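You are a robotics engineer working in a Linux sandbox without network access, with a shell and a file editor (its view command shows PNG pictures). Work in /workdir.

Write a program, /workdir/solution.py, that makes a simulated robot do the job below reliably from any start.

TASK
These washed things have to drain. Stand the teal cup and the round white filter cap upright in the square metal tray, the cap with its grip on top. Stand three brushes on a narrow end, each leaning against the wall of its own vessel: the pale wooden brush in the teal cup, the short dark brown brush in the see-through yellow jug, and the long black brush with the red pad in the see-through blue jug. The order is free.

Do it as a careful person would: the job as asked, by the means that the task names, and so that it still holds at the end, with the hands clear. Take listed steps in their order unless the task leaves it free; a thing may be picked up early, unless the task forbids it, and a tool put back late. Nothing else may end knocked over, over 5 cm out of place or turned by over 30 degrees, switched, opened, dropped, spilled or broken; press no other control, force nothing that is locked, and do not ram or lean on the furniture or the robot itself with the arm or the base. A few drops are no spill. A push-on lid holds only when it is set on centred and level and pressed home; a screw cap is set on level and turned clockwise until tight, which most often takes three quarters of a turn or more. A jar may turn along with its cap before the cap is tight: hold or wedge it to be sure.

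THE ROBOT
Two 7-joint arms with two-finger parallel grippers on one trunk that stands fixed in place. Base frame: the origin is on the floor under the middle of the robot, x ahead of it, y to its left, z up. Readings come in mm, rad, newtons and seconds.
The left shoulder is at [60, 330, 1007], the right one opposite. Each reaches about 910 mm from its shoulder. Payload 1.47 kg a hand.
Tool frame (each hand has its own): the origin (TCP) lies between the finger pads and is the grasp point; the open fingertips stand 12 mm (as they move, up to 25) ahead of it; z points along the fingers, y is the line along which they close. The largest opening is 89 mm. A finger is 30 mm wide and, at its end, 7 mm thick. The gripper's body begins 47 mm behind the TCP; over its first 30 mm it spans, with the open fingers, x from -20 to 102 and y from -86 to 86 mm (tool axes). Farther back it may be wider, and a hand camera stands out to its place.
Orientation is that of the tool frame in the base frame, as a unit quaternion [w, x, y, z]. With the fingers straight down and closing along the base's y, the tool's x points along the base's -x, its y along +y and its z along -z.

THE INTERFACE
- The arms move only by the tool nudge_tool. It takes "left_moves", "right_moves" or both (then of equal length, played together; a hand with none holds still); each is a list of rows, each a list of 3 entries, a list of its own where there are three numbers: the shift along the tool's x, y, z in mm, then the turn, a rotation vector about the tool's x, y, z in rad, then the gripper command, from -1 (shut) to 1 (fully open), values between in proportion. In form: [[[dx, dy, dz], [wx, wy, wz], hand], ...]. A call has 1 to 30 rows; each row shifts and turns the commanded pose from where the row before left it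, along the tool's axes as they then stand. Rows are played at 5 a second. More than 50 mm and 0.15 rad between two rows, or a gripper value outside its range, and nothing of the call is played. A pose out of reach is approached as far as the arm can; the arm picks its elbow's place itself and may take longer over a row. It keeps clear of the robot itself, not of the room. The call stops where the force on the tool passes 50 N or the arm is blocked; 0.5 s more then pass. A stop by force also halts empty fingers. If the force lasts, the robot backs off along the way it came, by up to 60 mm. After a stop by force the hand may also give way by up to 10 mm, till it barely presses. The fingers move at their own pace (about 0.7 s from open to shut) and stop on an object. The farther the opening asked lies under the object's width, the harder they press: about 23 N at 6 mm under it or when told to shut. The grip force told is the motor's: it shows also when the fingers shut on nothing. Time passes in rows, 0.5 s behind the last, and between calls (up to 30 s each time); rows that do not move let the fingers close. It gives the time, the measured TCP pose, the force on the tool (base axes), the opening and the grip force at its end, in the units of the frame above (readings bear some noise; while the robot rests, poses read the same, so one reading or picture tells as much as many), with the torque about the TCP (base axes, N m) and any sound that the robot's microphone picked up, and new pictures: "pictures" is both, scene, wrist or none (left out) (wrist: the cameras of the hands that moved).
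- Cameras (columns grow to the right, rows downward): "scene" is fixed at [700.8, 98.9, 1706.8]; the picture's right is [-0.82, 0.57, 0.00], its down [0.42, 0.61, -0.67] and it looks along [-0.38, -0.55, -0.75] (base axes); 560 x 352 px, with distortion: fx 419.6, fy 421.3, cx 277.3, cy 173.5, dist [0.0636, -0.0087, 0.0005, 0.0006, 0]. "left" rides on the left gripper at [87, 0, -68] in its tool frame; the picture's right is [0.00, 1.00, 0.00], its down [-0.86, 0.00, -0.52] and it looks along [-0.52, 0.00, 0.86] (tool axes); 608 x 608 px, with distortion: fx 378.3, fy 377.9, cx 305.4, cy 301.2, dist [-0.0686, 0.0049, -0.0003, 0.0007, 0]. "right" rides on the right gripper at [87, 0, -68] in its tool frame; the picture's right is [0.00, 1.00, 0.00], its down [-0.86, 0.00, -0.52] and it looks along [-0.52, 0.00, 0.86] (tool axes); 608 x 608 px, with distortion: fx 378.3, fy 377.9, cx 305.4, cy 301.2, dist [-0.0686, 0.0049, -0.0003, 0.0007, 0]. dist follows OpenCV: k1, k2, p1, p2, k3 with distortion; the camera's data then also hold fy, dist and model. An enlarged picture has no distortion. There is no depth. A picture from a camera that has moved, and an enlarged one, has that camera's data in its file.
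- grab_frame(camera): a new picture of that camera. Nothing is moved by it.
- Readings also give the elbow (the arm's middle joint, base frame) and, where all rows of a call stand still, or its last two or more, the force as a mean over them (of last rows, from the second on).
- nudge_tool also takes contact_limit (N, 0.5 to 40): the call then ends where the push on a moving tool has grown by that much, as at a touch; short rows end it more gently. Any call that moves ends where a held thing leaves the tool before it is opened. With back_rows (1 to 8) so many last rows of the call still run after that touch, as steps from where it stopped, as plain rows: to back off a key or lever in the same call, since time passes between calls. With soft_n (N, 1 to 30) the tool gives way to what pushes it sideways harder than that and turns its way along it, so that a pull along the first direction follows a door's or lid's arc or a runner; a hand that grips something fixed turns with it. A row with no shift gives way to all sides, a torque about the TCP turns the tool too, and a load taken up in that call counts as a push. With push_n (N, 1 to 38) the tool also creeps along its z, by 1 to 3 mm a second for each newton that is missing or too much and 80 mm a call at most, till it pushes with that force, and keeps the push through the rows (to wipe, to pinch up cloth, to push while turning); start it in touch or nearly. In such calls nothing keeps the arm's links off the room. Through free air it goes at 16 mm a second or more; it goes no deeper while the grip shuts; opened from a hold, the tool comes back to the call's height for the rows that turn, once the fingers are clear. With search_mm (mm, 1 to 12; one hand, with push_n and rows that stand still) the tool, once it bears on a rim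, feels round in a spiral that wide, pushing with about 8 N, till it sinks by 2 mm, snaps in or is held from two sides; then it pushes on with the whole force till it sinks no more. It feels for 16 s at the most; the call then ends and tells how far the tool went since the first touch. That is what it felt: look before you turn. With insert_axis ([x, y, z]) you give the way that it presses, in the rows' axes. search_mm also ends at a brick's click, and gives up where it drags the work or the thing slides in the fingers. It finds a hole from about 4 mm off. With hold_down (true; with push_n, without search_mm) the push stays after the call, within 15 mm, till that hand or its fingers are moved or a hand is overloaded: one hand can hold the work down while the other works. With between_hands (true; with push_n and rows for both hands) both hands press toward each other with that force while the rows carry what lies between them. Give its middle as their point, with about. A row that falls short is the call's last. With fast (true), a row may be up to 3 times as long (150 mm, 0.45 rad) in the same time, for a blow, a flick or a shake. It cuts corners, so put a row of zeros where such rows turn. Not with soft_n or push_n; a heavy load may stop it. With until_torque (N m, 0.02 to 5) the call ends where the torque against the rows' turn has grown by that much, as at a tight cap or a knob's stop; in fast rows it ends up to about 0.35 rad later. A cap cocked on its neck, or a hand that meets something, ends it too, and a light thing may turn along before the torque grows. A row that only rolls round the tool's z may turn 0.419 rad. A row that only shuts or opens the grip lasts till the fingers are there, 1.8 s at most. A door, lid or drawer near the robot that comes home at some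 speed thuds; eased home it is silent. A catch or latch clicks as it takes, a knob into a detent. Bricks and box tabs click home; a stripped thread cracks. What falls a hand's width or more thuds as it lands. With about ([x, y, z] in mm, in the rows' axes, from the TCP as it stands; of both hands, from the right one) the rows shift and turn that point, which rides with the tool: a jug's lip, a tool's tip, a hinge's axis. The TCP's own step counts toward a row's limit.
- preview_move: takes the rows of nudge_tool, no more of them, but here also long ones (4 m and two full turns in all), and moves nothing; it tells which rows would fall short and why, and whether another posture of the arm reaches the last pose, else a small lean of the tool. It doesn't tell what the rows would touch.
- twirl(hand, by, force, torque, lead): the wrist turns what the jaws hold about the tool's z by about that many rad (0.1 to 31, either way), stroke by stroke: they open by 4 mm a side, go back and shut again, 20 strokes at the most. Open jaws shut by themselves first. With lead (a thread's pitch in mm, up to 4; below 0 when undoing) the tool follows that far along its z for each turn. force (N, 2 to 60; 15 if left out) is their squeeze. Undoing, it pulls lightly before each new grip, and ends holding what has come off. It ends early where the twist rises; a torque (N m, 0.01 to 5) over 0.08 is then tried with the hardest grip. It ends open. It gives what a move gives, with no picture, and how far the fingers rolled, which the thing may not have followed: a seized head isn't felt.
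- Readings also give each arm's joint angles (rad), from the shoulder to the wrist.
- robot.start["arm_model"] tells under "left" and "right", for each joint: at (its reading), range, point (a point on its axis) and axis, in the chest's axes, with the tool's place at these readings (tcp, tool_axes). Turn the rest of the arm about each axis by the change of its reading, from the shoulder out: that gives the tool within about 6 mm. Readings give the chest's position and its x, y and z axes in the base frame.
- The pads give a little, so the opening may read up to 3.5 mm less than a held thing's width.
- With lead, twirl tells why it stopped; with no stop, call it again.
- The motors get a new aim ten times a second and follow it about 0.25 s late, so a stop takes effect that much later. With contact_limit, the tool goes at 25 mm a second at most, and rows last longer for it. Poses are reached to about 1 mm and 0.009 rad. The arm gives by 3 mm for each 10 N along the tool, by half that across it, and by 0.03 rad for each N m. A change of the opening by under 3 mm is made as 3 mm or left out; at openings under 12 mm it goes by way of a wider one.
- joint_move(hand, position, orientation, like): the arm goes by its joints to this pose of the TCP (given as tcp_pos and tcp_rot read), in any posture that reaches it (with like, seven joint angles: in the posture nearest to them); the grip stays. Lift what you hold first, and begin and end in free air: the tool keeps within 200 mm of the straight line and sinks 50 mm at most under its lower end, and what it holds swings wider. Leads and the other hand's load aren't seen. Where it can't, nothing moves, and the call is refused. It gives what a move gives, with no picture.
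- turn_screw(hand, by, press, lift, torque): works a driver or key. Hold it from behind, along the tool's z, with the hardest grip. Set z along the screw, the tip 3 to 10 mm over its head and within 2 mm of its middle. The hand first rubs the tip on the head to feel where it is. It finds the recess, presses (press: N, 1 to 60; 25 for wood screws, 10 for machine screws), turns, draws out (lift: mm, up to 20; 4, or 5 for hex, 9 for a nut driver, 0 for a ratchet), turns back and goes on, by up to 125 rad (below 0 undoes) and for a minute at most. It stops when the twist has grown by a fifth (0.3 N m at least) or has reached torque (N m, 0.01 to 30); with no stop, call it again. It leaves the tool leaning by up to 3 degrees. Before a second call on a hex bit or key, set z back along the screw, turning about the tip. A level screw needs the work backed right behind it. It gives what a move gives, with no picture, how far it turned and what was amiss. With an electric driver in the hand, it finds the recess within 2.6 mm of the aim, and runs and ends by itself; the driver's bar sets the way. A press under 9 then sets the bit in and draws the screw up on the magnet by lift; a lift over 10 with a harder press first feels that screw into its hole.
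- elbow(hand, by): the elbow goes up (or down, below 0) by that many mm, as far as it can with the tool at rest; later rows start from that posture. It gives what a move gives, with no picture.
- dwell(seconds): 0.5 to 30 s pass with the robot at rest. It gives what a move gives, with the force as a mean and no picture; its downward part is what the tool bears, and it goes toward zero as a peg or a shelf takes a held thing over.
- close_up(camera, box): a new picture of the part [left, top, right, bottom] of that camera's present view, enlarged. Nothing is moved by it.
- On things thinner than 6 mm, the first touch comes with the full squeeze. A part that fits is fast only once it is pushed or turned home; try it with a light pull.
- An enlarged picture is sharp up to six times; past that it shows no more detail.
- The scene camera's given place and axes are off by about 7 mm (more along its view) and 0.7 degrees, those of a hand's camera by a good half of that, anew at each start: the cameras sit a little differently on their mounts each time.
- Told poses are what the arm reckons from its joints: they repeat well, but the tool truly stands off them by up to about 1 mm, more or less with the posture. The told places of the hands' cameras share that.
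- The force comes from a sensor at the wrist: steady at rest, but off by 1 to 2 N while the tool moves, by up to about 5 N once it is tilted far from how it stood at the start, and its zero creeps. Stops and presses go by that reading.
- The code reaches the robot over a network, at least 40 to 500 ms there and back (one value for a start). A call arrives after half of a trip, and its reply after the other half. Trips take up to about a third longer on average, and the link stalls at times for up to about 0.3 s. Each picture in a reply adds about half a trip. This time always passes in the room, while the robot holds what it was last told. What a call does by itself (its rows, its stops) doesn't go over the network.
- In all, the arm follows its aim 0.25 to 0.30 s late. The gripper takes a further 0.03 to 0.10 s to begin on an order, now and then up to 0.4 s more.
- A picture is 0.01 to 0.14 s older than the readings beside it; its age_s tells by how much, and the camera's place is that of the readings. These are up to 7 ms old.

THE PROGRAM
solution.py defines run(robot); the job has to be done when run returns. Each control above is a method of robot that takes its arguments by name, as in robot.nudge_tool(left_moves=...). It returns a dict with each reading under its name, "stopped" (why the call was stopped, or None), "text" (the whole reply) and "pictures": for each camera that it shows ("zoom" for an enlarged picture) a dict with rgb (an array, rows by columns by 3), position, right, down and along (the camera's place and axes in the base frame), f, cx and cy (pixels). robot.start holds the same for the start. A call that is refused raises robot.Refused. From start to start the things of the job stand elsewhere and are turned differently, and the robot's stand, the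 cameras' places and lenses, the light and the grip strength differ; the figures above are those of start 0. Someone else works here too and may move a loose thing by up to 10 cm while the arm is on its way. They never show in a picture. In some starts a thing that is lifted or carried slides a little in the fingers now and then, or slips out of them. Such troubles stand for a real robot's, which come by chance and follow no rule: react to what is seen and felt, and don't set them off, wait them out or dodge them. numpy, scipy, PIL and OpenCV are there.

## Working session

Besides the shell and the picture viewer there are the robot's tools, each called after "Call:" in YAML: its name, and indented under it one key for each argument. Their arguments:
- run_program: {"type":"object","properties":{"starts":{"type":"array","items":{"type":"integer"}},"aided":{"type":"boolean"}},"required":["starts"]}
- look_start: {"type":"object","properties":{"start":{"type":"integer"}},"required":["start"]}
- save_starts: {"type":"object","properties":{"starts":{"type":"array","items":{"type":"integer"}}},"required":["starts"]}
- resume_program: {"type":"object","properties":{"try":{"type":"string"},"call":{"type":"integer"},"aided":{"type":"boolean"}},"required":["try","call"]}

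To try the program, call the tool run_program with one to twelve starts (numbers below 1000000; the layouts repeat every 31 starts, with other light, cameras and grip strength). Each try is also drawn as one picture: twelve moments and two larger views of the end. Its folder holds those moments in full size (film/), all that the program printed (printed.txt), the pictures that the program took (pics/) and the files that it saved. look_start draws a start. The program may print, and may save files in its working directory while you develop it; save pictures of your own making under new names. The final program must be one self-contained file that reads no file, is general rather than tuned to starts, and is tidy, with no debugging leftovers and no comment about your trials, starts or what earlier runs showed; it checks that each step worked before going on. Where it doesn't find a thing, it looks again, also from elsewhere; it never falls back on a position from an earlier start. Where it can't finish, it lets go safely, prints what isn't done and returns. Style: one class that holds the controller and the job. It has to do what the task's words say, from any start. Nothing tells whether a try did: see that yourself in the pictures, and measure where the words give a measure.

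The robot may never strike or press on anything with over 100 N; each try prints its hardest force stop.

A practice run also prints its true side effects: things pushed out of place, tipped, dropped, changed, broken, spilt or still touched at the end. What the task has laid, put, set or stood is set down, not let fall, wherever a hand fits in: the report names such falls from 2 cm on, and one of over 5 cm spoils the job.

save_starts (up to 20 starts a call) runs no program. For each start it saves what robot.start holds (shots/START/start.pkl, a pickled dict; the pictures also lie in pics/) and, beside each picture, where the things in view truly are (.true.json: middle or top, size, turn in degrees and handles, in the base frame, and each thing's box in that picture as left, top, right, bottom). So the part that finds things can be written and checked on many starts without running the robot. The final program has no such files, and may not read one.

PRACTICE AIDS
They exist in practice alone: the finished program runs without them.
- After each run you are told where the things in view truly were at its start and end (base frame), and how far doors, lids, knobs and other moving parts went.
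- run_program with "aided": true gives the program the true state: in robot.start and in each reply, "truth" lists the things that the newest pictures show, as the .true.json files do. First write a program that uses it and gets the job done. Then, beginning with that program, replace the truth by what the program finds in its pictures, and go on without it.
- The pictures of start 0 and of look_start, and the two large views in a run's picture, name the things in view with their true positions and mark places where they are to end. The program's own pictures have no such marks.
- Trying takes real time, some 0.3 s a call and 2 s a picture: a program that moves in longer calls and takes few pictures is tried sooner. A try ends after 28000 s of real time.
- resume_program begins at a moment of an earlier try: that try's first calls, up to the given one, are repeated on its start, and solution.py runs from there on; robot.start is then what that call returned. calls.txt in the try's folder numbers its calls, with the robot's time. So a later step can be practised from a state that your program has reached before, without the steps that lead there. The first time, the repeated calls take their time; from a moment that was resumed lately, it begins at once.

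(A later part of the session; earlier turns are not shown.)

View /workdir/viz/a.png

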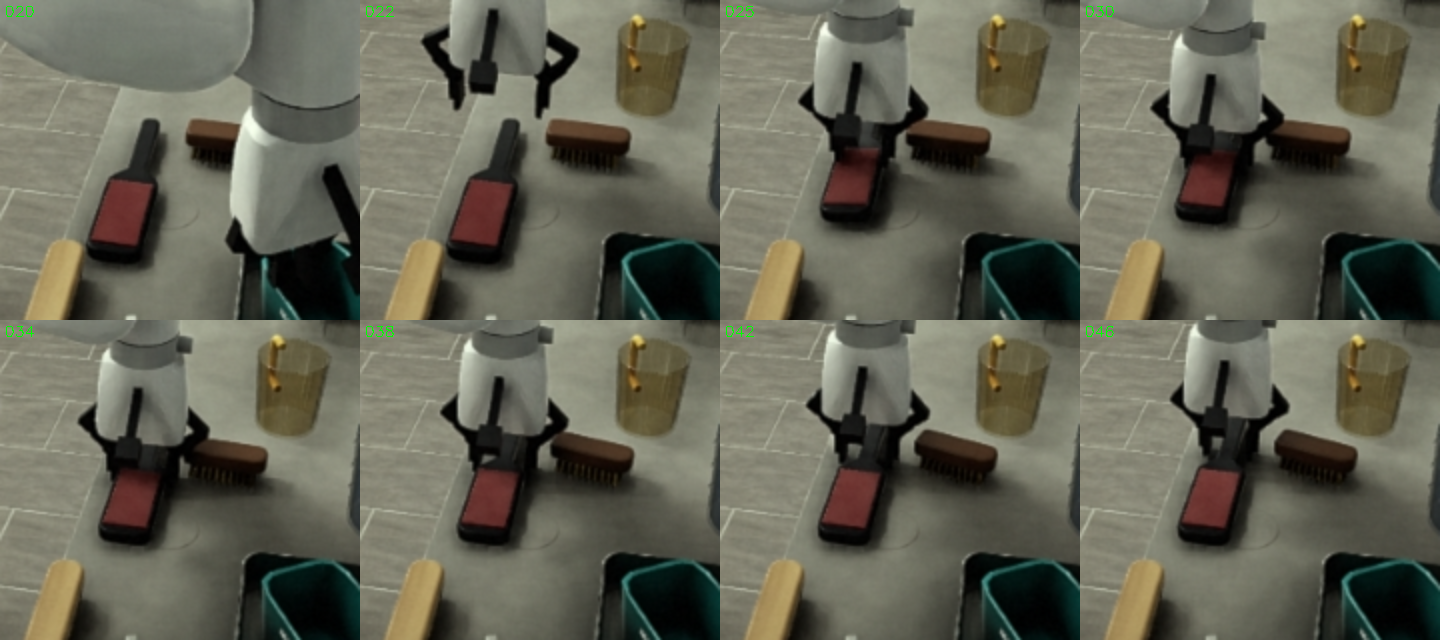

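```bash
cd /workdir; ls; ls src dev runs; wc -l src/* dev/*.py; cat src/10_shapes.py
```

```text
dev
pics
runs
shots
solution.py
src
start0
viz
dev:
__pycache__
build.sh
core.py
crop.py
dims.py
exp1.py
exp2.py
kin.py
m1.py
m2.py
m3.py
m4.py
m5.py
mont.py
offplan.py
ortho.py
rooms.pkl
rooms.py
truthworld.py
vis0.py

runs:
003_start13
004_start13
005_start13
006_start13
007_start13
008_start13
009_start13

src:
10_shapes.py
30_arm.py
50_plan.py
  243 src/10_shapes.py
  270 src/30_arm.py
  186 src/50_plan.py
  699 dev/core.py
    7 dev/crop.py
   66 dev/dims.py
   44 dev/exp1.py
   43 dev/exp2.py
   47 dev/kin.py
   21 dev/m1.py
   13 dev/m2.py
   11 dev/m3.py
    8 dev/m4.py
   18 dev/m5.py
   13 dev/mont.py
   13 dev/offplan.py
   29 dev/ortho.py
   23 dev/rooms.py
   13 dev/truthworld.py
   66 dev/vis0.py
 1833 total
"""Stand the washed things up to drain.

Each thing has a small 3D model. The models are matched to the outlines in the
cameras' pictures, which gives the things' poses, the counter's height and the
cameras' mounting errors. Grasps and placings are then chosen among many
candidates by reach and clearance, and every step is checked by sight and touch.

Units are mm and rad. A pose is a 4x4 matrix. A thing's own frame has its origin
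in the middle of its foot, x along its length (or toward its handle) and z up.
"""
from itertools import product
from types import SimpleNamespace as Record

import cv2
import numpy as np
from scipy.spatial import ConvexHull, cKDTree
from scipy.spatial.transform import Rotation

X, Y, Z = np.eye(3)
DEG = np.pi / 180


# ---------------------------------------------------------------- geometry

def unit(v):
    return v / np.linalg.norm(v, axis=-1, keepdims=True)


def pose(rotation, place):
    T = np.eye(4)
    T[:3, :3], T[:3, 3] = rotation, place
    return T


def shift(v):
    return pose(np.eye(3), v)


def turn(axis, angle):
    return pose(Rotation.from_rotvec(axis * angle).as_matrix(), 0)


def twist(step):
    """The pose for a shift step[:3] and a rotation vector step[3:]."""
    return pose(Rotation.from_rotvec(step[3:]).as_matrix(), step[:3])


def frame(y, z, place):
    return pose(np.stack([np.cross(y, z), y, z], axis=1), place)


def inverse(T):
    return np.linalg.inv(T)


def carry(T, points):
    """Points moved by a pose, or by each of a stack of poses."""
    moved = points @ np.swapaxes(T[..., :3, :3], -1, -2)
    return moved + (T[:3, 3] if T.ndim == 2 else T[..., None, :3, 3])


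def apart(A, B):
    """Distance and angle between two poses."""
    cosine = (np.trace(A[:3, :3].T @ B[:3, :3]) - 1) / 2
    return np.linalg.norm(A[:3, 3] - B[:3, 3]), np.arccos(np.clip(cosine, -1, 1))


def between(A, B, step, angle):
    """Poses on the straight way from A to B, with B but without A."""
    spin = Rotation.from_matrix(A[:3, :3].T @ B[:3, :3]).as_rotvec()
    way = B[:3, 3] - A[:3, 3]
    n = int(np.ceil(max(np.linalg.norm(way) / step, np.linalg.norm(spin) / angle, 1)))
    return [shift(way * k / n) @ A @ turn(spin, k / n) for k in range(1, n + 1)]


# ------------------------------------------------------------------ shapes

def ring(half_x, half_y, corner, z, at=(0, 0), n=5):
    """Corners of a level rectangle with rounded corners."""
    a = np.linspace(0, np.pi / 2, n)
    quarter = np.c_[half_x - corner * (1 - np.cos(a)), half_y - corner * (1 - np.sin(a))]
    xy = np.vstack([quarter, quarter[::-1] * [-1, 1], -quarter, quarter[::-1] * [1, -1]])
    return np.c_[xy + at, np.full(len(xy), z)]


def disc(radius, z, at=(0, 0)):
    return ring(radius, radius, radius, z, at, n=9)


def block(half_x, half_y, corner, low, high, edge, at=(0, 0)):
    """Corners of a block with rounded upright corners and rounded edges."""
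    return np.vstack([ring(half_x - a * edge, half_y - a * edge, max(corner - a * edge, 0.1),
                           z + sign * b * edge, at)
                      for z, sign in ((low, 1), (high, -1)) for a, b in ((0, 1), (0.29, 0.29), (1, 0))])


def box(low, high):
    return np.array(list(product(*zip(low, high))), float)


def rod(a, b, radius):
    """Corners of a round bar that lies in the x-z plane."""
    t = np.linspace(0, 2 * np.pi, 12, endpoint=False)[:, None]
    circle = radius * (np.cos(t) * unit(np.cross(np.subtract(b, a), Y)) + np.sin(t) * Y)
    return np.vstack([a + circle, b + circle])


def planes(corners):
    return np.unique(ConvexHull(corners).equations.round(3), axis=0)


def part(corners, colour=None, kind="solid"):
    """A convex part: 'solid', 'open' at the top, 'clear' and open, or a mere 'line'."""
    corners = np.vstack(corners)
    return Record(corners=corners, colour=colour, kind=kind,
                  planes=planes(corners) if kind in ("solid", "open") else None)


def skin(corners, step, lid=True):
    """Points spread over the surface of a convex body."""
    hull, points = ConvexHull(corners), []
    for triangle, plane in zip(corners[hull.simplices], hull.equations):
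        if lid or plane[2] < 0.99:
            n = int(np.linalg.norm(triangle - np.roll(triangle, 1, 0), axis=1).max() / step * 1.5) + 1
            a, b = np.triu_indices(n + 1)
            points.append(np.c_[a, b - a, n - b] @ triangle / n)
    return thin(np.vstack(points), step)


def thin(points, step):
    cells = np.floor(points / step).astype(np.int64) @ [1 << 40, 1 << 20, 1]
    return points[np.unique(cells, return_index=True)[1]]


def model(parts, inside=None, symmetry=1, step=2.5):
    """A thing: its parts, its hollow, and points on its surface for clearance checks."""
    points = [skin(p.corners, step, p.kind == "solid") for p in parts if p.kind != "line"]
    thing = Record(parts=parts, symmetry=symmetry)
    if inside is not None:
        inside = np.vstack(inside)
        points.append(skin(inside, step, lid=False))
        thing.walls = planes(inside)[abs(planes(inside)[:, 2]) < 0.9]
        thing.floor, thing.rim = inside[:, 2].min(), inside[:, 2].max()
    thing.points = np.vstack(points)
    thing.coarse = thin(thing.points, 7)
    low, high = thing.points.min(0), thing.points.max(0)
    thing.middle, thing.radius = (low + high) / 2, np.linalg.norm(high - low) / 2
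    return thing


def short_brush(half, colour):
    return model([part(block(half, 18, 11, 18, 42, 5), colour),
                  part(box([8 - half, -11.5, 0], [half - 8, 11.5, 19]), "bristle")], symmetry=2)


def jug(foot, top, height, reach, low, high, colour):
    return model([part([disc(foot, 0), disc(top, height)], "clear " + colour, "clear"),
                  part(disc(top, height), None, "line"),
                  part(rod([reach - 2, 0, low + 5], [reach, 0, high - 5], 5.3), colour),
                  part(rod([top - 1, 0, high], [reach - 5, 0, high], 5.3), colour),
                  part(rod([foot + 2, 0, low], [reach - 7, 0, low], 5.3), colour)],
                 inside=[disc(foot - 2, 3), disc(top - 2, height)])


def pump_bottle(y, colour):
    return [part([ring(52, 64, 30, 6, (0, y)), ring(52, 64, 30, 150, (0, y)),
                  ring(42, 52, 30, 170, (0, y)), disc(18, 182, (0, y))], colour),
            part(box([-18, y - 18, 180], [18, y + 18, 234]), kind="solid"),
            part(box([-124, y - 7, 203], [0, y + 7, 230]), kind="solid")]


def column(x, y, radius, height):
    return part([disc(radius, 0, (x, y)), disc(radius, height, (x, y))])


CUP, CAP, TRAY = "teal cup", "filter cap", "metal tray"
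PALE, BROWN, LONG = "pale wooden brush", "dark brown brush", "long black brush"
YELLOW, BLUE = "yellow jug", "blue jug"

MODELS = {
    CUP: model([part([ring(61, 37.5, 17, 0, n=3), ring(66.5, 42, 20, 66, n=3)], "teal", "open"),
                part(ring(63, 38.5, 17, 66, n=3), None, "line")],
               inside=[ring(57.5, 34, 14, 3, n=3), ring(63, 38.5, 17, 66, n=3)], symmetry=2),
    CAP: model([part([disc(29, 0), disc(29, 13)], "white"),
                part(block(26, 5, 2, 12, 37.5, 1.2), "white")], symmetry=2),
    TRAY: model([part([ring(98, 98, 15, 0), ring(99, 99, 18.5, 44)], None, "open"),
                 part(ring(98, 98, 17.5, 44), None, "line")],
                inside=[ring(95, 95, 14, 2), ring(97, 97, 17, 44)], symmetry=4, step=3.5),
    PALE: short_brush(60, "tan"),
    BROWN: short_brush(50, "brown"),
    LONG: model([part([block(63.5, 29.5, 14, 0, 17.5, 3, (-59, 0)), block(3, 11, 3, 0, 17.5, 2, (20, 0))], "black"),
                 part(block(53.5, 11, 8, 0, 17, 3, (68.5, 0)), "black"),
                 part(box([-113.5, -24.5, 17], [-10, 24.5, 20]), "red")]),
    YELLOW: jug(38.5, 44, 100, 77, 25, 87, "yellow"),
    BLUE: jug(43.5, 49.5, 115, 84, 28, 100, "blue"),
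}

# What else stands on the counter, seen from the middle pump bottle; x points to the wall.
FURNITURE = model(
    pump_bottle(180, "blue") + pump_bottle(0, "pink") + pump_bottle(-180, "white")
    + [column(-261, -351, 36, 55), column(19, -381, 46, 215), column(-102, -441, 46, 215),
       column(-221, -522, 46, 215), column(-391, -564, 46, 215), column(-165, 547, 56, 120),
       part(box([-250, 535, 0], [-200, 570, 115])), part(box([-175, 535, 150], [-145, 620, 270])),
       part(box([-310, 610, 0], [-20, 850, 310]))], step=7)
COUNTER_EDGE, BACK_WALL = -477, 115
CUPBOARD_FRONT, CUPBOARD_BOTTOM = -245, 590

VESSEL = {CUP: TRAY, CAP: TRAY, PALE: CUP, BROWN: YELLOW, LONG: BLUE}

# How far a brush is leant; above 0 it leans with its bristles (or its plain back) to the wall.
LEANS = {PALE: (18 * DEG,), BROWN: (16 * DEG,), LONG: (15 * DEG, -15 * DEG)}


# -------------------------------------------------------------------- hand

HANDS = ("left", "right")
OPEN = 89.0


def fingertip(opening):
    """How far the fingertips stand ahead of the TCP."""
    return np.sqrt(55 ** 2 - max(opening / 2 - 9, 0) ** 2) - 30


def hand_balls(opening):
    """Balls (x, y, z, radius, wanted clearance) that fill the gripper, in the tool frame."""
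    tip, y = fingertip(opening), opening / 2
    hinge = np.array([0, y + 10, tip - 46])
    knuckle = np.array([0, np.interp(opening, [0, 49, 89], [47, 66, 79]),
                        np.interp(opening, [0, 49, 89], [-46, -54, -67])])
    side = [(x, y + 3.5, tip - z, 3.5, 3) for x in np.linspace(-13, 13, 5) for z in np.linspace(3, 37, 6)]
    side += [(x, y + 6.5, tip - z, 6, 3) for x in (-3.5, 3.5) for z in (14, 22, 30, 38)]
    side += [(*(hinge + [x, 0, 0]), 7, 4) for x in (-8, 0, 8)]
    side += [(*(hinge + (knuckle - hinge) * k), 9, 6) for k in (0.3, 0.55, 0.8, 1)]
    side += [(0, knuckle[1] - 14, knuckle[2] - 12, 9, 6), (-8, y, tip - 58, 8, 5), (8, y, tip - 58, 8, 5)]
    side += [(x, y, -59, 13, 7) for x in (-9, 9) for y in (9, 24, 39)]
    side += [(0, 12, -78, 26, 9), (0, 30, -78, 26, 9), (0, 25, -103, 31, 10), (0, 19, -128, 37, 10)]
    side = np.array(side)
    middle = [(0, 0, z, 43, 12) for z in (-160, -190, -220, -255)]
    middle += [(91, 0, -80, 20, 10), (72, 0, -100, 9, 8), (55, 0, -112, 9, 8),
               (-45, 0, -100, 23, 8), (0, -45, -165, 14, 10)]
    return np.vstack([side, side * [1, -1, 1, 1, 1], middle])
```

```bash
cd /workdir; cat src/30_arm.py
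```

```text
# --------------------------------------------------------------------- job

class Drainer:
    """Looks, plans and moves till the five things stand where they can drain."""

    def __init__(self, robot):
        self.robot = robot
        self.state = robot.start
        self.arms = {hand: self.read_arm(hand) for hand in HANDS}
        self.grip = {hand: OPEN for hand in HANDS}  # the opening asked of each hand
        self.mounts = {camera: np.zeros(6) for camera in ("scene", *HANDS)}  # the cameras' errors
        self.table = 900.0  # the counter's height, till it is measured
        self.room = None    # pose of the counter's furniture
        self.at = {}        # pose of each thing that is not in a hand
        self.load = None    # the thing in a hand: name, hand, and pose in the tool frame

    # ---------------------------------------------------------- kinematics

    def read_arm(self, hand):
        told = self.state["arm_model"][hand]
        chest = pose(np.array(self.state["chest axes"]).T, self.state["chest position"])
        axes = unit(np.array(told["axis"]) @ chest[:3, :3].T)
        points = carry(chest, np.array(told["point"]))
        tool = Rotation.from_matrix(np.array(told["tool_axes"]).T).as_matrix()
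        low, high = np.array(told["range"]).T
        return Record(zero=np.array(told["at"]), low=low, high=high, axes=axes, points=points,
                      cross=np.array([np.cross(np.eye(3), a) for a in axes]),
                      tool=chest @ pose(tool, told["tcp"]), shoulder=points[0])

    def tool(self, hand):
        w, x, y, z = self.state[hand + "_tcp_rot"]
        return pose(Rotation.from_quat([x, y, z, w]).as_matrix(), self.state[hand + "_tcp_pos"])

    def joints(self, hand):
        return np.array(self.state[hand + "_joint angles"])

    def width(self, hand):
        return self.state[hand + "_gripper_width"]

    def forward(self, hand, q):
        """Tool poses, joint points and joint axes for rows of joint angles."""
        arm, q = self.arms[hand], np.atleast_2d(q)
        T, points, axes = np.tile(np.eye(4), (len(q), 1, 1)), [], []
        for j in range(7):
            points.append(T[:, :3, :3] @ arm.points[j] + T[:, :3, 3])
            axes.append(T[:, :3, :3] @ arm.axes[j])
            angle, K = (q[:, j] - arm.zero[j])[:, None, None], arm.cross[j]
            T[:, :3, :3] = T[:, :3, :3] @ (np.eye(3) + np.sin(angle) * K + (1 - np.cos(angle)) * (K @ K))
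            T[:, :3, 3] = points[-1] - T[:, :3, :3] @ arm.points[j]
        return T @ arm.tool, np.stack(points, 1), np.stack(axes, 1)

    def solve(self, hand, goals, q, steps=14, tidy=False):
        """Joint angles near q for the goals, and whether they reach; tidy keeps the elbow up."""
        arm = self.arms[hand]
        q = np.broadcast_to(q, (len(goals), 7)).copy()
        low, high = arm.low + 0.12, arm.high - 0.12
        low[3], high[3], low[5] = 0.62, 2.7, -1.35
        for k in range(steps + 1):
            T, points, axes = self.forward(hand, q)
            spin = Rotation.from_matrix(goals[:, :3, :3] @ T[:, :3, :3].transpose(0, 2, 1)).as_rotvec()
            error = np.hstack([(goals[:, :3, 3] - T[:, :3, 3]) / 300, spin])
            if k == steps:
                return q, np.linalg.norm(error, axis=1) < 0.004
            J = np.concatenate([np.cross(axes, T[:, None, :3, 3] - points) / 300, axes], axis=2)
            wish = np.zeros_like(q)
            if k < steps - 4:
                wish = 0.5 * (np.clip(q, low + 0.25, high - 0.25) - q)
                wish[:, 2] -= 0.3 * tidy * q[:, 2]
            rest = error - np.einsum("nj,njk->nk", wish, J)
            gram = J.transpose(0, 2, 1) @ J + 0.001 * np.eye(6)
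            step = wish + (J @ np.linalg.solve(gram, rest[..., None]))[..., 0]
            q += step * np.minimum(1, 0.5 / (abs(step).max(1, keepdims=True) + 1e-9))
            if tidy and k < steps // 2:
                q[:, 6] = (q[:, 6] + np.pi) % (2 * np.pi) - np.pi
                q[:, :6] = np.clip(q[:, :6], low[:6], high[:6])
            else:
                q = np.clip(q, low, high)

    def postures(self, hand, goals):
        """The easiest posture for each goal, and whether there is one."""
        arm = self.arms[hand]
        way = goals[:, :3, 3] - 200 * goals[:, :3, 2] - arm.shoulder
        wrists = np.array([[0, 1.2], [0, -0.3], [1.2, 0.9], [-1.2, 0.9]])
        q = np.zeros((len(goals), len(wrists), 7))
        q[..., 0] = arm.axes[0, 2] * np.arctan2(way[:, 1], way[:, 0])[:, None]
        q[..., 1], q[..., 3], q[..., 4:6] = 0.2, 1.4, wrists
        q, goals = q.reshape(-1, 7), np.repeat(goals, len(wrists), axis=0)
        T, _, axes = self.forward(hand, q)
        roll = np.einsum("nij,nik->njk", T[:, :3, :3], goals[:, :3, :3])
        q[:, 6] = (np.arctan2(roll[:, 1, 0] - roll[:, 0, 1], roll[:, 0, 0] + roll[:, 1, 1])
                   * np.sign((axes[:, 6] * T[:, :3, 2]).sum(1)))
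        q, ok = self.solve(hand, goals, q, steps=22, tidy=True)
        best = (self.strain(q) + 99 * ~ok).reshape(-1, len(wrists)).argmin(1)
        best += np.arange(len(best)) * len(wrists)
        return q[best], ok[best]

    @staticmethod
    def strain(q):
        """How awkward a posture is: stretched, folded, twisted or near a joint's end."""
        def over(value, limit):
            return np.maximum(value - limit, 0)
        return (4 * over(1.0, q[..., 3]) + 2 * over(q[..., 3], 2.4) + 0.3 * abs(q[..., 2])
                + 1.5 * over(abs(q[..., 2]), 1.0) + 0.1 * abs(q[..., 4]) + over(abs(q[..., 4]), 1.9)
                + 2 * over(-q[..., 5], 1.0) + 0.05 * abs(q[..., 6]) + 2 * over(abs(q[..., 6]), 2.5))

    def reach_left(self, hand, goals):
        """A quick upper bound on how much farther the arm could stretch at the goals."""
        way = goals[..., :3, 3] - 247 * goals[..., :3, 2] - self.arms[hand].shoulder
        along = (way * goals[..., :3, 2]).sum(-1)
        across = np.sqrt(np.maximum((way ** 2).sum(-1) - along ** 2, 0))
        return 649 - np.hypot(along, across - 76)

    # ----------------------------------------------------------- clearance

    def obstacles(self, without=()):
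        points = [carry(T, MODELS[name].points) for name, T in self.at.items() if name not in without]
        if self.room is not None:
            points.append(carry(self.room, FURNITURE.points))
        return cKDTree(np.vstack(points or [np.zeros(3)]), balanced_tree=False, compact_nodes=False)

    def gaps(self, tree, centres, radii):
        """Free room round each ball, up to about 30 mm."""
        radii = np.broadcast_to(radii, centres.shape[:-1])
        distance = centres[..., 2] - self.table
        for group, bound in ((radii < 15, 40), (radii >= 15, 100)):
            near = tree.query(centres[group], distance_upper_bound=bound)[0]
            distance[group] = np.minimum(distance[group], np.minimum(near, bound))
        if self.room is not None:
            depth, _, height = np.moveaxis(carry(inverse(self.room), centres), -1, 0)
            cupboard = np.maximum(CUPBOARD_FRONT - depth, CUPBOARD_BOTTOM - height)
            distance = np.minimum(distance, np.minimum(BACK_WALL - depth, cupboard))
        return distance - radii

    def hand_room(self, tree, tools, opening):
        """For each tool pose, the gripper's least clearance as a share of what is wanted."""
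        balls = hand_balls(opening)
        return (self.gaps(tree, carry(tools, balls[:, :3]), balls[:, 3]) / balls[:, 4]).min(-1)

    def arm_balls(self, hand, q):
        _, points, axes = self.forward(hand, q)
        wrist, elbow = points[:, 5], points[:, 3]
        back = axes[:, 4] * np.sign(((elbow - wrist) * axes[:, 4]).sum(1, keepdims=True))
        centres = [wrist, wrist + 48 * axes[:, 5], wrist - 48 * axes[:, 5], elbow]
        centres += [wrist + back * d for d in (70, 140, 210, 280)]
        return np.stack(centres, 1), np.array([48, 44, 44, 65, 62, 55, 55, 60])

    def arm_room(self, tree, hand, q):
        return self.gaps(tree, *self.arm_balls(hand, q)).min(-1) / 15

    def load_room(self, tree, name, poses):
        return self.gaps(tree, carry(poses, MODELS[name].coarse), 2).min(-1) / 6

    # -------------------------------------------------------------- moving

    def play(self, hand, poses, still=1, **options):
        """Lead the tool through the poses. Returns None, or why it stopped on the way."""
        command = 2 * self.grip[hand] / OPEN - 1
        poses = list(poses)
        poses += (poses[-1:] or [self.tool(hand)]) * still
        while poses:
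            rows, last = [], self.tool(hand)
            while poses and len(rows) < 30:
                way = between(last, poses[0], 48, 0.145)
                if len(way) == 1:
                    poses.pop(0)
                step, last = inverse(last) @ way[0], way[0]
                rows.append([step[:3, 3].tolist(), Rotation.from_matrix(step[:3, :3]).as_rotvec().tolist(), command])
            self.state = self.robot.nudge_tool(**{hand + "_moves": rows}, **options)
            if self.state["stopped"]:
                return self.state["stopped"]
        return None

    def line(self, hand, *goals, step=25, **options):
        poses = [self.tool(hand)]
        for goal in goals:
            poses += between(poses[-1], goal, step, step / 200)
        return self.play(hand, poses[1:], **options)

    def set_grip(self, hand, opening):
        self.grip[hand] = opening
        self.play(hand, [], still=2)

    def route(self, hand, goal):
        """A way from here to the posture goal: its tool poses, and how far it is from being clear."""
        tree, start = self.obstacles(), self.joints(hand)
        ends = self.forward(hand, [start, goal])[0]
        inward = unit((self.arms[hand].shoulder - ends[:, :3, 3]) * [1, 1, 0])
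        options = list(product((0, 50, 100, 160, 230), (0, 70, 160, 280)))
        vias = []
        for q, T, back in zip((start, goal), ends, inward):
            raised = np.array([shift(up * Z + far * back) @ T for up, far in options])
            reached, ok = self.solve(hand, raised, q, steps=20)
            vias.append([(up + far, via) for (up, far), via, good in zip(options, reached, ok) if good] or [(0, q)])
        load = self.load if self.load and self.load.hand == hand else None
        opening = self.width(hand) if load else max(self.width(hand), self.grip[hand])

        def room(q):
            tools = self.forward(hand, q)[0]
            least = np.minimum(self.hand_room(tree, tools, opening), self.arm_room(tree, hand, q))
            return np.minimum(least, self.load_room(tree, load.name, tools @ load.pose)) if load else least

        def leg(a, b):
            n = int(abs(b - a) @ [45, 45, 25, 35, 18, 20, 12]) + 2
            return np.linspace(a, b, min(n, 60))

        def shortfall(q, ease_from=()):
            """Missing clearance along q; near the route's own ends less is asked."""
            places, wanted = self.forward(hand, q)[0][:, :3, 3], np.full(len(q), 3.0)
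            for k in ease_from:
                away = np.linalg.norm(places - ends[k, :3, 3], axis=1)
                wanted = np.minimum(wanted, at_ends[k] - 0.3 + away / 45)
            return np.maximum(wanted - room(q), 0).max()

        at_ends = room(np.array([start, goal]))
        outs = [(shortfall(leg(start, via), (0, 1)), far, via) for far, via in vias[0]]
        ins = [(shortfall(leg(via, goal), (0, 1)), far, via) for far, via in vias[1]]
        pairs = sorted(product(outs, ins), key=lambda p: 600 * max(p[0][0], p[1][0]) + p[0][1] + p[1][1])
        best = (np.inf,)
        for (bad_out, _, a), (bad_in, _, b) in pairs[:90]:
            if max(bad_out, bad_in) < best[0]:
                bad = max(bad_out, bad_in, shortfall(leg(a, b), (0, 1)))
                if bad < best[0]:
                    best = (bad, a, b)
            if best[0] < 0.05:
                break
        bad, a, b = best
        return self.forward(hand, np.vstack([leg(start, a), leg(a, b), leg(b, goal)]))[0], bad

    def travel(self, hand, goal, posture):
        """Go round the obstacles to the tool pose goal. Returns None, or why it didn't get there."""
        tools, bad = self.route(hand, posture)
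        if bad > 2.2:
            return "no clear way"
        poses, step = [self.tool(hand)], 45 if self.load is None else 36
        for T, after in zip(tools, [*tools[1:], goal]):
            distance, angle = apart(poses[-1], after)
            if distance > step or angle > 0.14:
                poses.append(T)
        stop = self.play(hand, poses[1:] + [goal], still=2)
        distance, angle = apart(self.tool(hand), goal)
        if stop is None and (distance > 8 or angle > 0.05):
            return "the arm fell short"
        return stop

    def go(self, hand, goal):
        posture, ok = self.postures(hand, goal[None])
        return self.travel(hand, goal, posture[0]) if ok[0] else "out of reach"

    def rest_pose(self, hand):
        """Fingers down in front of the hand's own shoulder, clear of the work."""
        shoulder = self.arms[hand].shoulder
        return frame(-Y, -Z, [shoulder[0] + 270, shoulder[1], self.table + 330])

    def park(self, hand):
        """Take the empty hand to its rest pose and untwist the arm there."""
        goal = self.rest_pose(hand)
        posture = self.postures(hand, goal[None])[0][0]
        if abs(self.joints(hand) - posture).max() < 0.1:
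            return
        if self.tool(hand)[2, 3] < self.table + 290:
            self.travel(hand, goal, posture)
        if abs(self.joints(hand) - posture).max() > 0.25 and self.tool(hand)[2, 3] > self.table + 280:
            x, y, z, w = Rotation.from_matrix(goal[:3, :3]).as_quat().tolist()
            try:
                self.state = self.robot.joint_move(hand=hand, position=goal[:3, 3].tolist(),
                                                   orientation=[w, x, y, z], like=posture.tolist())
            except self.robot.Refused:
                self.travel(hand, goal, posture)
```

```bash
cd /workdir; cat src/50_plan.py; cat dev/exp1.py; cat dev/offplan.py; cat dev/truthworld.py; cat dev/build.sh
```

```text
    # ------------------------------------------------------------ planning

    @staticmethod
    def grasps(name):
        """Ways to hold a thing: the tool's pose in the thing's frame, the width held, and a cost."""
        found = []

        def add(place, closing, down, tilts, width, reach, cost=0.0):
            """The fingertips' middle passes place by reach; tilts turn about the closing line."""
            for tilt, side, k in product(tilts, (1, -1), range(MODELS[name].symmetry)):
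                z = carry(turn(closing, tilt * DEG), down)
                beyond = reach(abs(tilt) * DEG) if callable(reach) else reach
                tool = frame(side * closing, z, place + z * (beyond - fingertip(width)))
                found.append(Record(tool=turn(Z, k * np.pi) @ tool, width=width, cost=cost + abs(tilt) / 200))

        if name == CUP:
            for normal, half, tilts, cost in ((Y, 39.5, range(-45, 46, 15), 0), (X, 64, range(-30, 31, 15), 0.8)):
                closing = unit(normal - 0.07 * Z)
                add(half * normal + 54 * Z, closing, -unit(Z + 0.07 * normal), tilts, 3.5, 15, cost)
        elif name == CAP:
            add(27 * Z, Y, -Z, range(-40, 41, 10), 10, lambda t: (10.5 - 16 * np.sin(t)) / np.cos(t))
        elif name == LONG:
            for x, cost in ((55, 0), (75, 0.2), (95, 0.6)):
                for down in (-Z, Z):
                    add(np.array([x, 0, 8.5]) - 5 * down, Y, down, range(-45, 46, 15), 22,
                        lambda t: (10 - 16 * np.sin(t)) / np.cos(t), cost)
        else:
            half = MODELS[name].points[:, 0].max()
            for inset, cost in ((10, 0.5), (15, 0), (22, 0)):
                add(np.array([half - inset, 0, 31]), Y, -Z, range(25, 66, 10), 36, 13, cost)
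        return found

    def play_in(self, name, T, direction):
        """How far a thing, posed by T in its vessel's frame, can shift back and forth in it."""
        vessel = MODELS[VESSEL[name]]
        points = carry(T, MODELS[name].points)
        points = points[points[:, 2] < vessel.rim]
        if not len(points):
            return -np.inf, np.inf
        spare = -(points @ vessel.walls[:, :3].T + vessel.walls[:, 3]).max(0)
        rate = vessel.walls[:, :3] @ direction
        return (spare / rate)[rate < -0.3].max(), (spare / rate)[rate > 0.3].min()

    def seats(self, name):
        """Ways to put a thing in its vessel: its poses above, inside and at rest, and a cost."""
        vessel, thing, found = MODELS[VESSEL[name]], MODELS[name], []
        if name in LEANS:
            toward = Y if VESSEL[name] == CUP else X
            spins = (0, np.pi) if VESSEL[name] == CUP else np.arange(0, 360, 15) * DEG
            for lean in LEANS[name]:
                facing = np.sign(lean) * toward

                def stood(angle, lift):
                    T = turn(np.cross(Z, toward), angle) @ frame(np.cross(-facing, Z), -facing, 0)
                    T = shift((vessel.floor + lift - carry(T, thing.points)[:, 2].min()) * Z) @ T
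                    return shift(np.mean(self.play_in(name, T, toward)) * toward) @ T

                inside, rest = stood(0.45 * abs(lean), 9), stood(abs(lean), 0)
                above = shift((vessel.rim - vessel.floor + 13) * Z) @ inside
                for spin, k in product(spins, range(thing.symmetry)):
                    way = self.at[VESSEL[name]] @ turn(Z, spin) @ [above, inside, rest] @ turn(Z, k * np.pi)
                    found.append(Record(way=way, cost=0.0))
            return found
        other = CAP if name == CUP else CUP
        for x, y, spin in product(range(-54, 55, 18), range(-54, 55, 18), range(0, 360, 30 if name == CAP else 15)):
            T = shift([x, y, vessel.floor]) @ turn(Z, spin * DEG)
            foot = carry(T, thing.parts[0].corners)
            spare = -(foot @ vessel.walls[:, :3].T + vessel.walls[:, 3]).max()
            if spare < 8:
                continue
            if not self.is_in(other) and self.room_beside(name, T) < 10:
                continue
            rest = self.at[TRAY] @ T
            lifts = (vessel.rim + 22, 9, 0)
            found.append(Record(way=np.array([shift(up * Z) @ rest for up in lifts]), cost=max(14 - spare, 0) / 10))
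        return found

    @staticmethod
    def room_beside(name, T):
        """The gap left between the cup and the cap in the tray if one of them is posed by T."""
        corners = np.array([[x, y, 0] for x in (-54, 54) for y in (-54, 54)])
        if name == CUP:
            return np.linalg.norm(np.maximum(abs(carry(inverse(T), corners))[:, :2] - [67, 42], 0), axis=1).max() - 29
        return abs(T[:2, 3]).max() + 44 - 42 - 29

    def is_in(self, name):
        if name not in self.at or VESSEL[name] not in self.at:
            return False
        vessel = MODELS[VESSEL[name]]
        points = carry(inverse(self.at[VESSEL[name]]) @ self.at[name], MODELS[name].coarse)
        low = points[points[:, 2] < vessel.floor + 12]
        return len(low) > 0 and (low @ vessel.walls[:, :3].T + vessel.walls[:, 3]).max() < 8

    def judge(self, hand, tools, room):
        """Postures along each row of tool poses and the row's cost, given the gripper's room on it."""
        tree = self.obstacles()
        q, ok = self.postures(hand, tools[:, 0])
        chain = [q]
        for k in range(1, tools.shape[1]):
            q, reached = self.solve(hand, tools[:, k], q)
            ok &= reached
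            chain.append(q)
        chain = np.stack(chain, 1)
        room = np.minimum(room, self.arm_room(tree, hand, chain.reshape(-1, 7)).reshape(len(q), -1).min(1))
        cost = self.strain(chain).max(1) + 0.3 * abs(np.diff(chain, axis=1)).max(2).sum(1)
        cost += 2.5 * np.maximum(1 - room, 0) + 0.5 * np.maximum(3 - room, 0)
        return chain, np.where(ok & (room > 0.15), cost, np.inf)

    def takings(self, name, hand):
        """The grasps by which a hand can take a thing as it lies."""
        everything, others, found = self.obstacles(), self.obstacles(without=[name]), []
        for grasp in self.grasps(name):
            tool = self.at[name] @ grasp.tool
            if tool[2, 2] > -0.2 or self.reach_left(hand, tool) < 5:
                continue
            options = []
            for spare, rise in product((26, 16), (0, 1)):
                back = unit(rise * Z - tool[:3, 2])
                tools = np.array([shift(back * d) @ tool for d in (75, 55, 40, 28, 18, 9, 0)])
                opening = grasp.width + spare
                room = self.hand_room(everything, tools, opening).min()
                options.append((min(room, 3) + spare / 15 - 0.1 * rise, room, opening, tools[0]))
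            _, room, opening, before = max(options, key=lambda option: option[0])
            closed = self.gaps(others, *np.split(carry(tool, hand_balls(grasp.width)[:, :3]), [3], axis=1)[:1],
                               hand_balls(grasp.width)[:, 3]).min()
            if room > 0.15 and closed > 1:
                found.append(Record(hand=hand, grasp=grasp, opening=opening, room=room,
                                    tools=np.array([before, tool, shift(45 * Z) @ tool])))
        if found:
            chains, costs = self.judge(hand, np.array([t.tools for t in found]), np.array([t.room for t in found]))
            for taking, chain, cost in zip(found, chains, costs):
                taking.postures, taking.cost = chain, cost + taking.grasp.cost
        return [taking for taking in found if np.isfinite(taking.cost)]

    def placing(self, name, hand, holds, seats):
        """The best pair of a hold (tool in the thing's frame, width, posture, cost) and a seat."""
        if not holds or not seats:
            return None
        ways = np.array([seat.way for seat in seats])
        tree, loose = self.obstacles(without=[name]), self.obstacles(without=[name, VESSEL[name]])
        sweep = np.array([[way[0], shift((way[0] - way[1])[:3, 3] / 2) @ way[1], way[1], way[2]] for way in ways])
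        free = np.minimum(*(self.load_room(loose, name, shift(30 * Z) @ sweep[:, 2:]).min(1),
                            self.load_room(loose, name, sweep[:, :2]).min(1)))
        seat_cost = np.array([seat.cost for seat in seats]) + np.where(free > 0.6, 0.5 * np.maximum(3 - free, 0), np.inf)
        tools = sweep[None] @ np.array([hold.tool for hold in holds])[:, None, None]
        reach = self.reach_left(hand, tools).min(2)
        base = np.array([hold.cost for hold in holds])[:, None] + seat_cost
        low = (tools[:, :, 3, 2, 3] < self.at[VESSEL[name]][2, 3] + MODELS[VESSEL[name]].rim - 25) & (name in LEANS)
        guess = np.where((reach < 4) | low | (tools[:, :, 3, 2, 2] > 0.3), np.inf, base + np.maximum(45 - reach, 0) / 20)
        order = np.argsort(guess, axis=None)[:min(np.isfinite(guess).sum(), 900)]
        best = None
        for first in range(0, len(order), 150):
            pairs = np.transpose(np.unravel_index(order[first:first + 150], guess.shape))
            if best and best.cost < guess[tuple(pairs[0])] + 1:
                break
            rows, rooms, kept = [], [], []
            for h, s in pairs:
                hold, way = holds[h], tools[h, s]
                opening = hold.width + 9
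                room = self.hand_room(tree, way[1:], hold.width).min()
                if room < 0.15:
                    continue
                backs = [unit(rise * Z - way[3, :3, 2]) for rise in (0, 1)]
                leaving = np.array([[shift(back * d) @ way[3] for d in (0, 10, 22, 36, 60)] for back in backs])
                away = self.hand_room(tree, leaving, opening).min(1)
                rooms.append(min(room, away.max() + 0.3))
                rows.append([way[0], way[2], way[3], leaving[away.argmax(), -1]])
                kept.append((h, s))
            if not kept:
                continue
            chains, costs = self.judge(hand, np.array(rows), np.array(rooms))
            for (h, s), row, chain, cost, room in zip(kept, rows, chains, costs, rooms):
                cost += base[h, s] + 0.08 * abs(chain[0] - holds[h].posture).sum()
                if np.isfinite(cost) and (best is None or cost < best.cost):
                    best = Record(hold=holds[h], seat=seats[s], tools=row, postures=chain, cost=cost, room=room)
        return best

    def plan(self, name):
        """The best way to take a thing such that it can then be placed, or None."""
        seats, plans = self.seats(name), []
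        for hand in HANDS:
            holds = [Record(tool=t.grasp.tool, width=t.grasp.width, posture=t.postures[-1], cost=t.cost, taking=t)
                     for t in self.takings(name, hand)]
            plans.append(self.placing(name, hand, holds, seats))
        return min(filter(None, plans), key=lambda plan: plan.cost, default=None)

from truthworld import *
import time
rooms=pickle.load(open('/workdir/dev/rooms.pkl','rb'))
class Aided(Drainer):
    def truth(self,show=None):
        o=self.robot.grab_frame(camera='scene')
        for t in o['truth']:
            if t['name'] in NAMES:
                n=NAMES[t['name']]
                if n==show or VESSEL.get(show)==n: print('   truth',{k:v for k,v in t.items() if k!='size'})
                if t['tilt']<3 and not(self.load and self.load.name==n): self.at[n]=tpose(t)
    def say(self,what,hand,stop=None):
        s=self.state; print(f"  {s['clock']:.1f} {what} stop={stop} p={s[hand+'_tcp_pos']} w={s[hand+'_gripper_width']} g={s[hand+'_grip_force']} F={s[hand+'_ft_force']} q={np.round(self.joints(hand),1)}")
    def snap(self,n):
        c=self.state0['pictures']['scene']; d=self.at[VESSEL[n]][:3,3]+70*Z-c['position']; z=d@c['along']
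        cx,cy=c['cx']+c['f']*(d@c['right'])/z, c['cy']+c['f']*(d@c['down'])/z; h=c['f']*(190 if n==LONG else 130)/z
        self.robot.close_up(camera='scene',box=[int(max(0,cx-h*1.3)),int(max(0,cy-h*.8)),int(min(560,cx+h*1.3)),int(min(352,cy+h*.8))])
    def one(self,n):
        p=self.plan(n)
        if not p: print(n,'no plan'); return
        t=p.hold.taking; h=t.hand; print(n,h,round(p.cost,1),'tilts',np.round(np.arccos(-t.tools[1][2,2])/DEG),np.round(np.arccos(-p.tools[2][2,2])/DEG),'grasp',np.round(t.grasp.tool[:3,3]))
        for o in HANDS:
            if o!=h: self.park(o)
        self.grip[h]=t.opening
        self.say('pre',h,self.travel(h,t.tools[0],t.postures[0])); print('     planned',np.round(t.tools[0][:3,3],1),np.round(t.postures[0],1))
        self.say('down',h,self.line(h,t.tools[1],step=12,still=2))
        self.set_grip(h,0); self.say('shut',h)
        self.load=Record(name=n,hand=h,pose=inverse(self.tool(h))@self.at.pop(n))
        self.say('lift',h,self.line(h,t.tools[2],step=15,still=3)); self.truth(n)
        self.say('above',h,self.travel(h,p.tools[0],p.postures[0])); self.truth(n); print('     planned',np.round(p.tools[0][:3,3],1),np.round(p.postures[0],1))
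        self.robot.grab_frame(camera=h)
        self.say('in',h,self.line(h,p.tools[1],step=12,contact_limit=6))
        self.say('lean',h,self.line(h,shift(4*Z)@p.tools[2],step=5))
        self.say('floor',h,self.line(h,shift(-6*Z)@p.tools[2],step=1,contact_limit=3)); print('     dz',self.tool(h)[2,3]-p.tools[2][2,3]); self.truth(n); self.snap(n)
        self.set_grip(h,t.grasp.width+9); self.say('open',h); self.truth(n)
        self.at[n]=self.tool(h)@self.load.pose; self.load=None; keep=self.at[n]
        self.say('away',h,self.line(h,p.tools[3],step=10)); self.truth(n); self.robot.grab_frame(camera=h); self.snap(n)
    def job(self,i):
        self.state0=self.state; self.truth(); self.room=rooms[i]; self.table=self.at[TRAY][2,3]
        for h in HANDS: self.park(h); self.say('park',h)
        for n in (CUP,CAP,PALE,BROWN,LONG): self.one(n)
        for h in HANDS: self.park(h)
        self.robot.dwell(seconds=10)
        for n in (CAP,PALE,BROWN,LONG): self.truth(n)
from truthworld import *
import time,sys
rooms=pickle.load(open('/workdir/dev/rooms.pkl','rb'))
def desc(p):
    t=p.hold.taking; zz=lambda T:f"{np.arccos(-T[2,2])/DEG:.0f}"
    return f"{t.hand[0]} c{p.cost:.1f}(take {t.cost:.1f} rm {t.room:.1f} tilt {zz(t.tools[1])} J4 {t.postures[:,3].min():.2f} J7 {t.postures[1,6]:.1f}; put rm {p.room:.1f} tilt {zz(p.tools[2])} J4 {p.postures[:,3].min():.2f} J5 {p.postures[2,4]:.1f} J7 {p.postures[2,6]:.1f})"
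for i in map(int,sys.argv[1:]):
    s=pickle.load(open(f'/workdir/shots/{i}/start.pkl','rb'))
    d=Drainer(Record(start=s)); d.at=truth_of(i); d.room=rooms[i]; d.table=d.at[TRAY][2,3]
    for n in (CUP,CAP,PALE,BROWN,LONG):
        t0=time.time(); p=d.plan(n)
        print(i,n[:6],desc(p) if p else 'NONE '+str([len(d.takings(n,h)) for h in HANDS]),f'{time.time()-t0:.1f}s',flush=True)
        if p: d.at[n]=p.seat.way[2]
import sys; sys.path.insert(0,'/workdir/dev')
import json,pickle
from core import *
NAMES={'steam water cup':CUP,'pump filter':CAP,'steel tray':TRAY,'collar brush':PALE,'suede brush':BROWN,'clothes brush':LONG,'measuring jug':YELLOW,'catch jug':BLUE}
def tpose(t):
    n=NAMES[t['name']]; off={YELLOW:17,BLUE:17.5}.get(n,0)
    return shift([*t['centre'][:2],t['foot_top_z'][0]+0.3])@turn(Z,t['yaw']*DEG)@shift([-off,0,0])
def truth_of(i):
    T={}
    for c in ['scene','left','right']:
        for t in json.load(open(f'/workdir/shots/{i}/pics/000_{c}.true.json'))['things']:
            if t['name'] in NAMES: T[NAMES[t['name']]]=tpose(t)
    return T
#!/bin/bash
cd /workdir; cat src/*.py > dev/core.py
```

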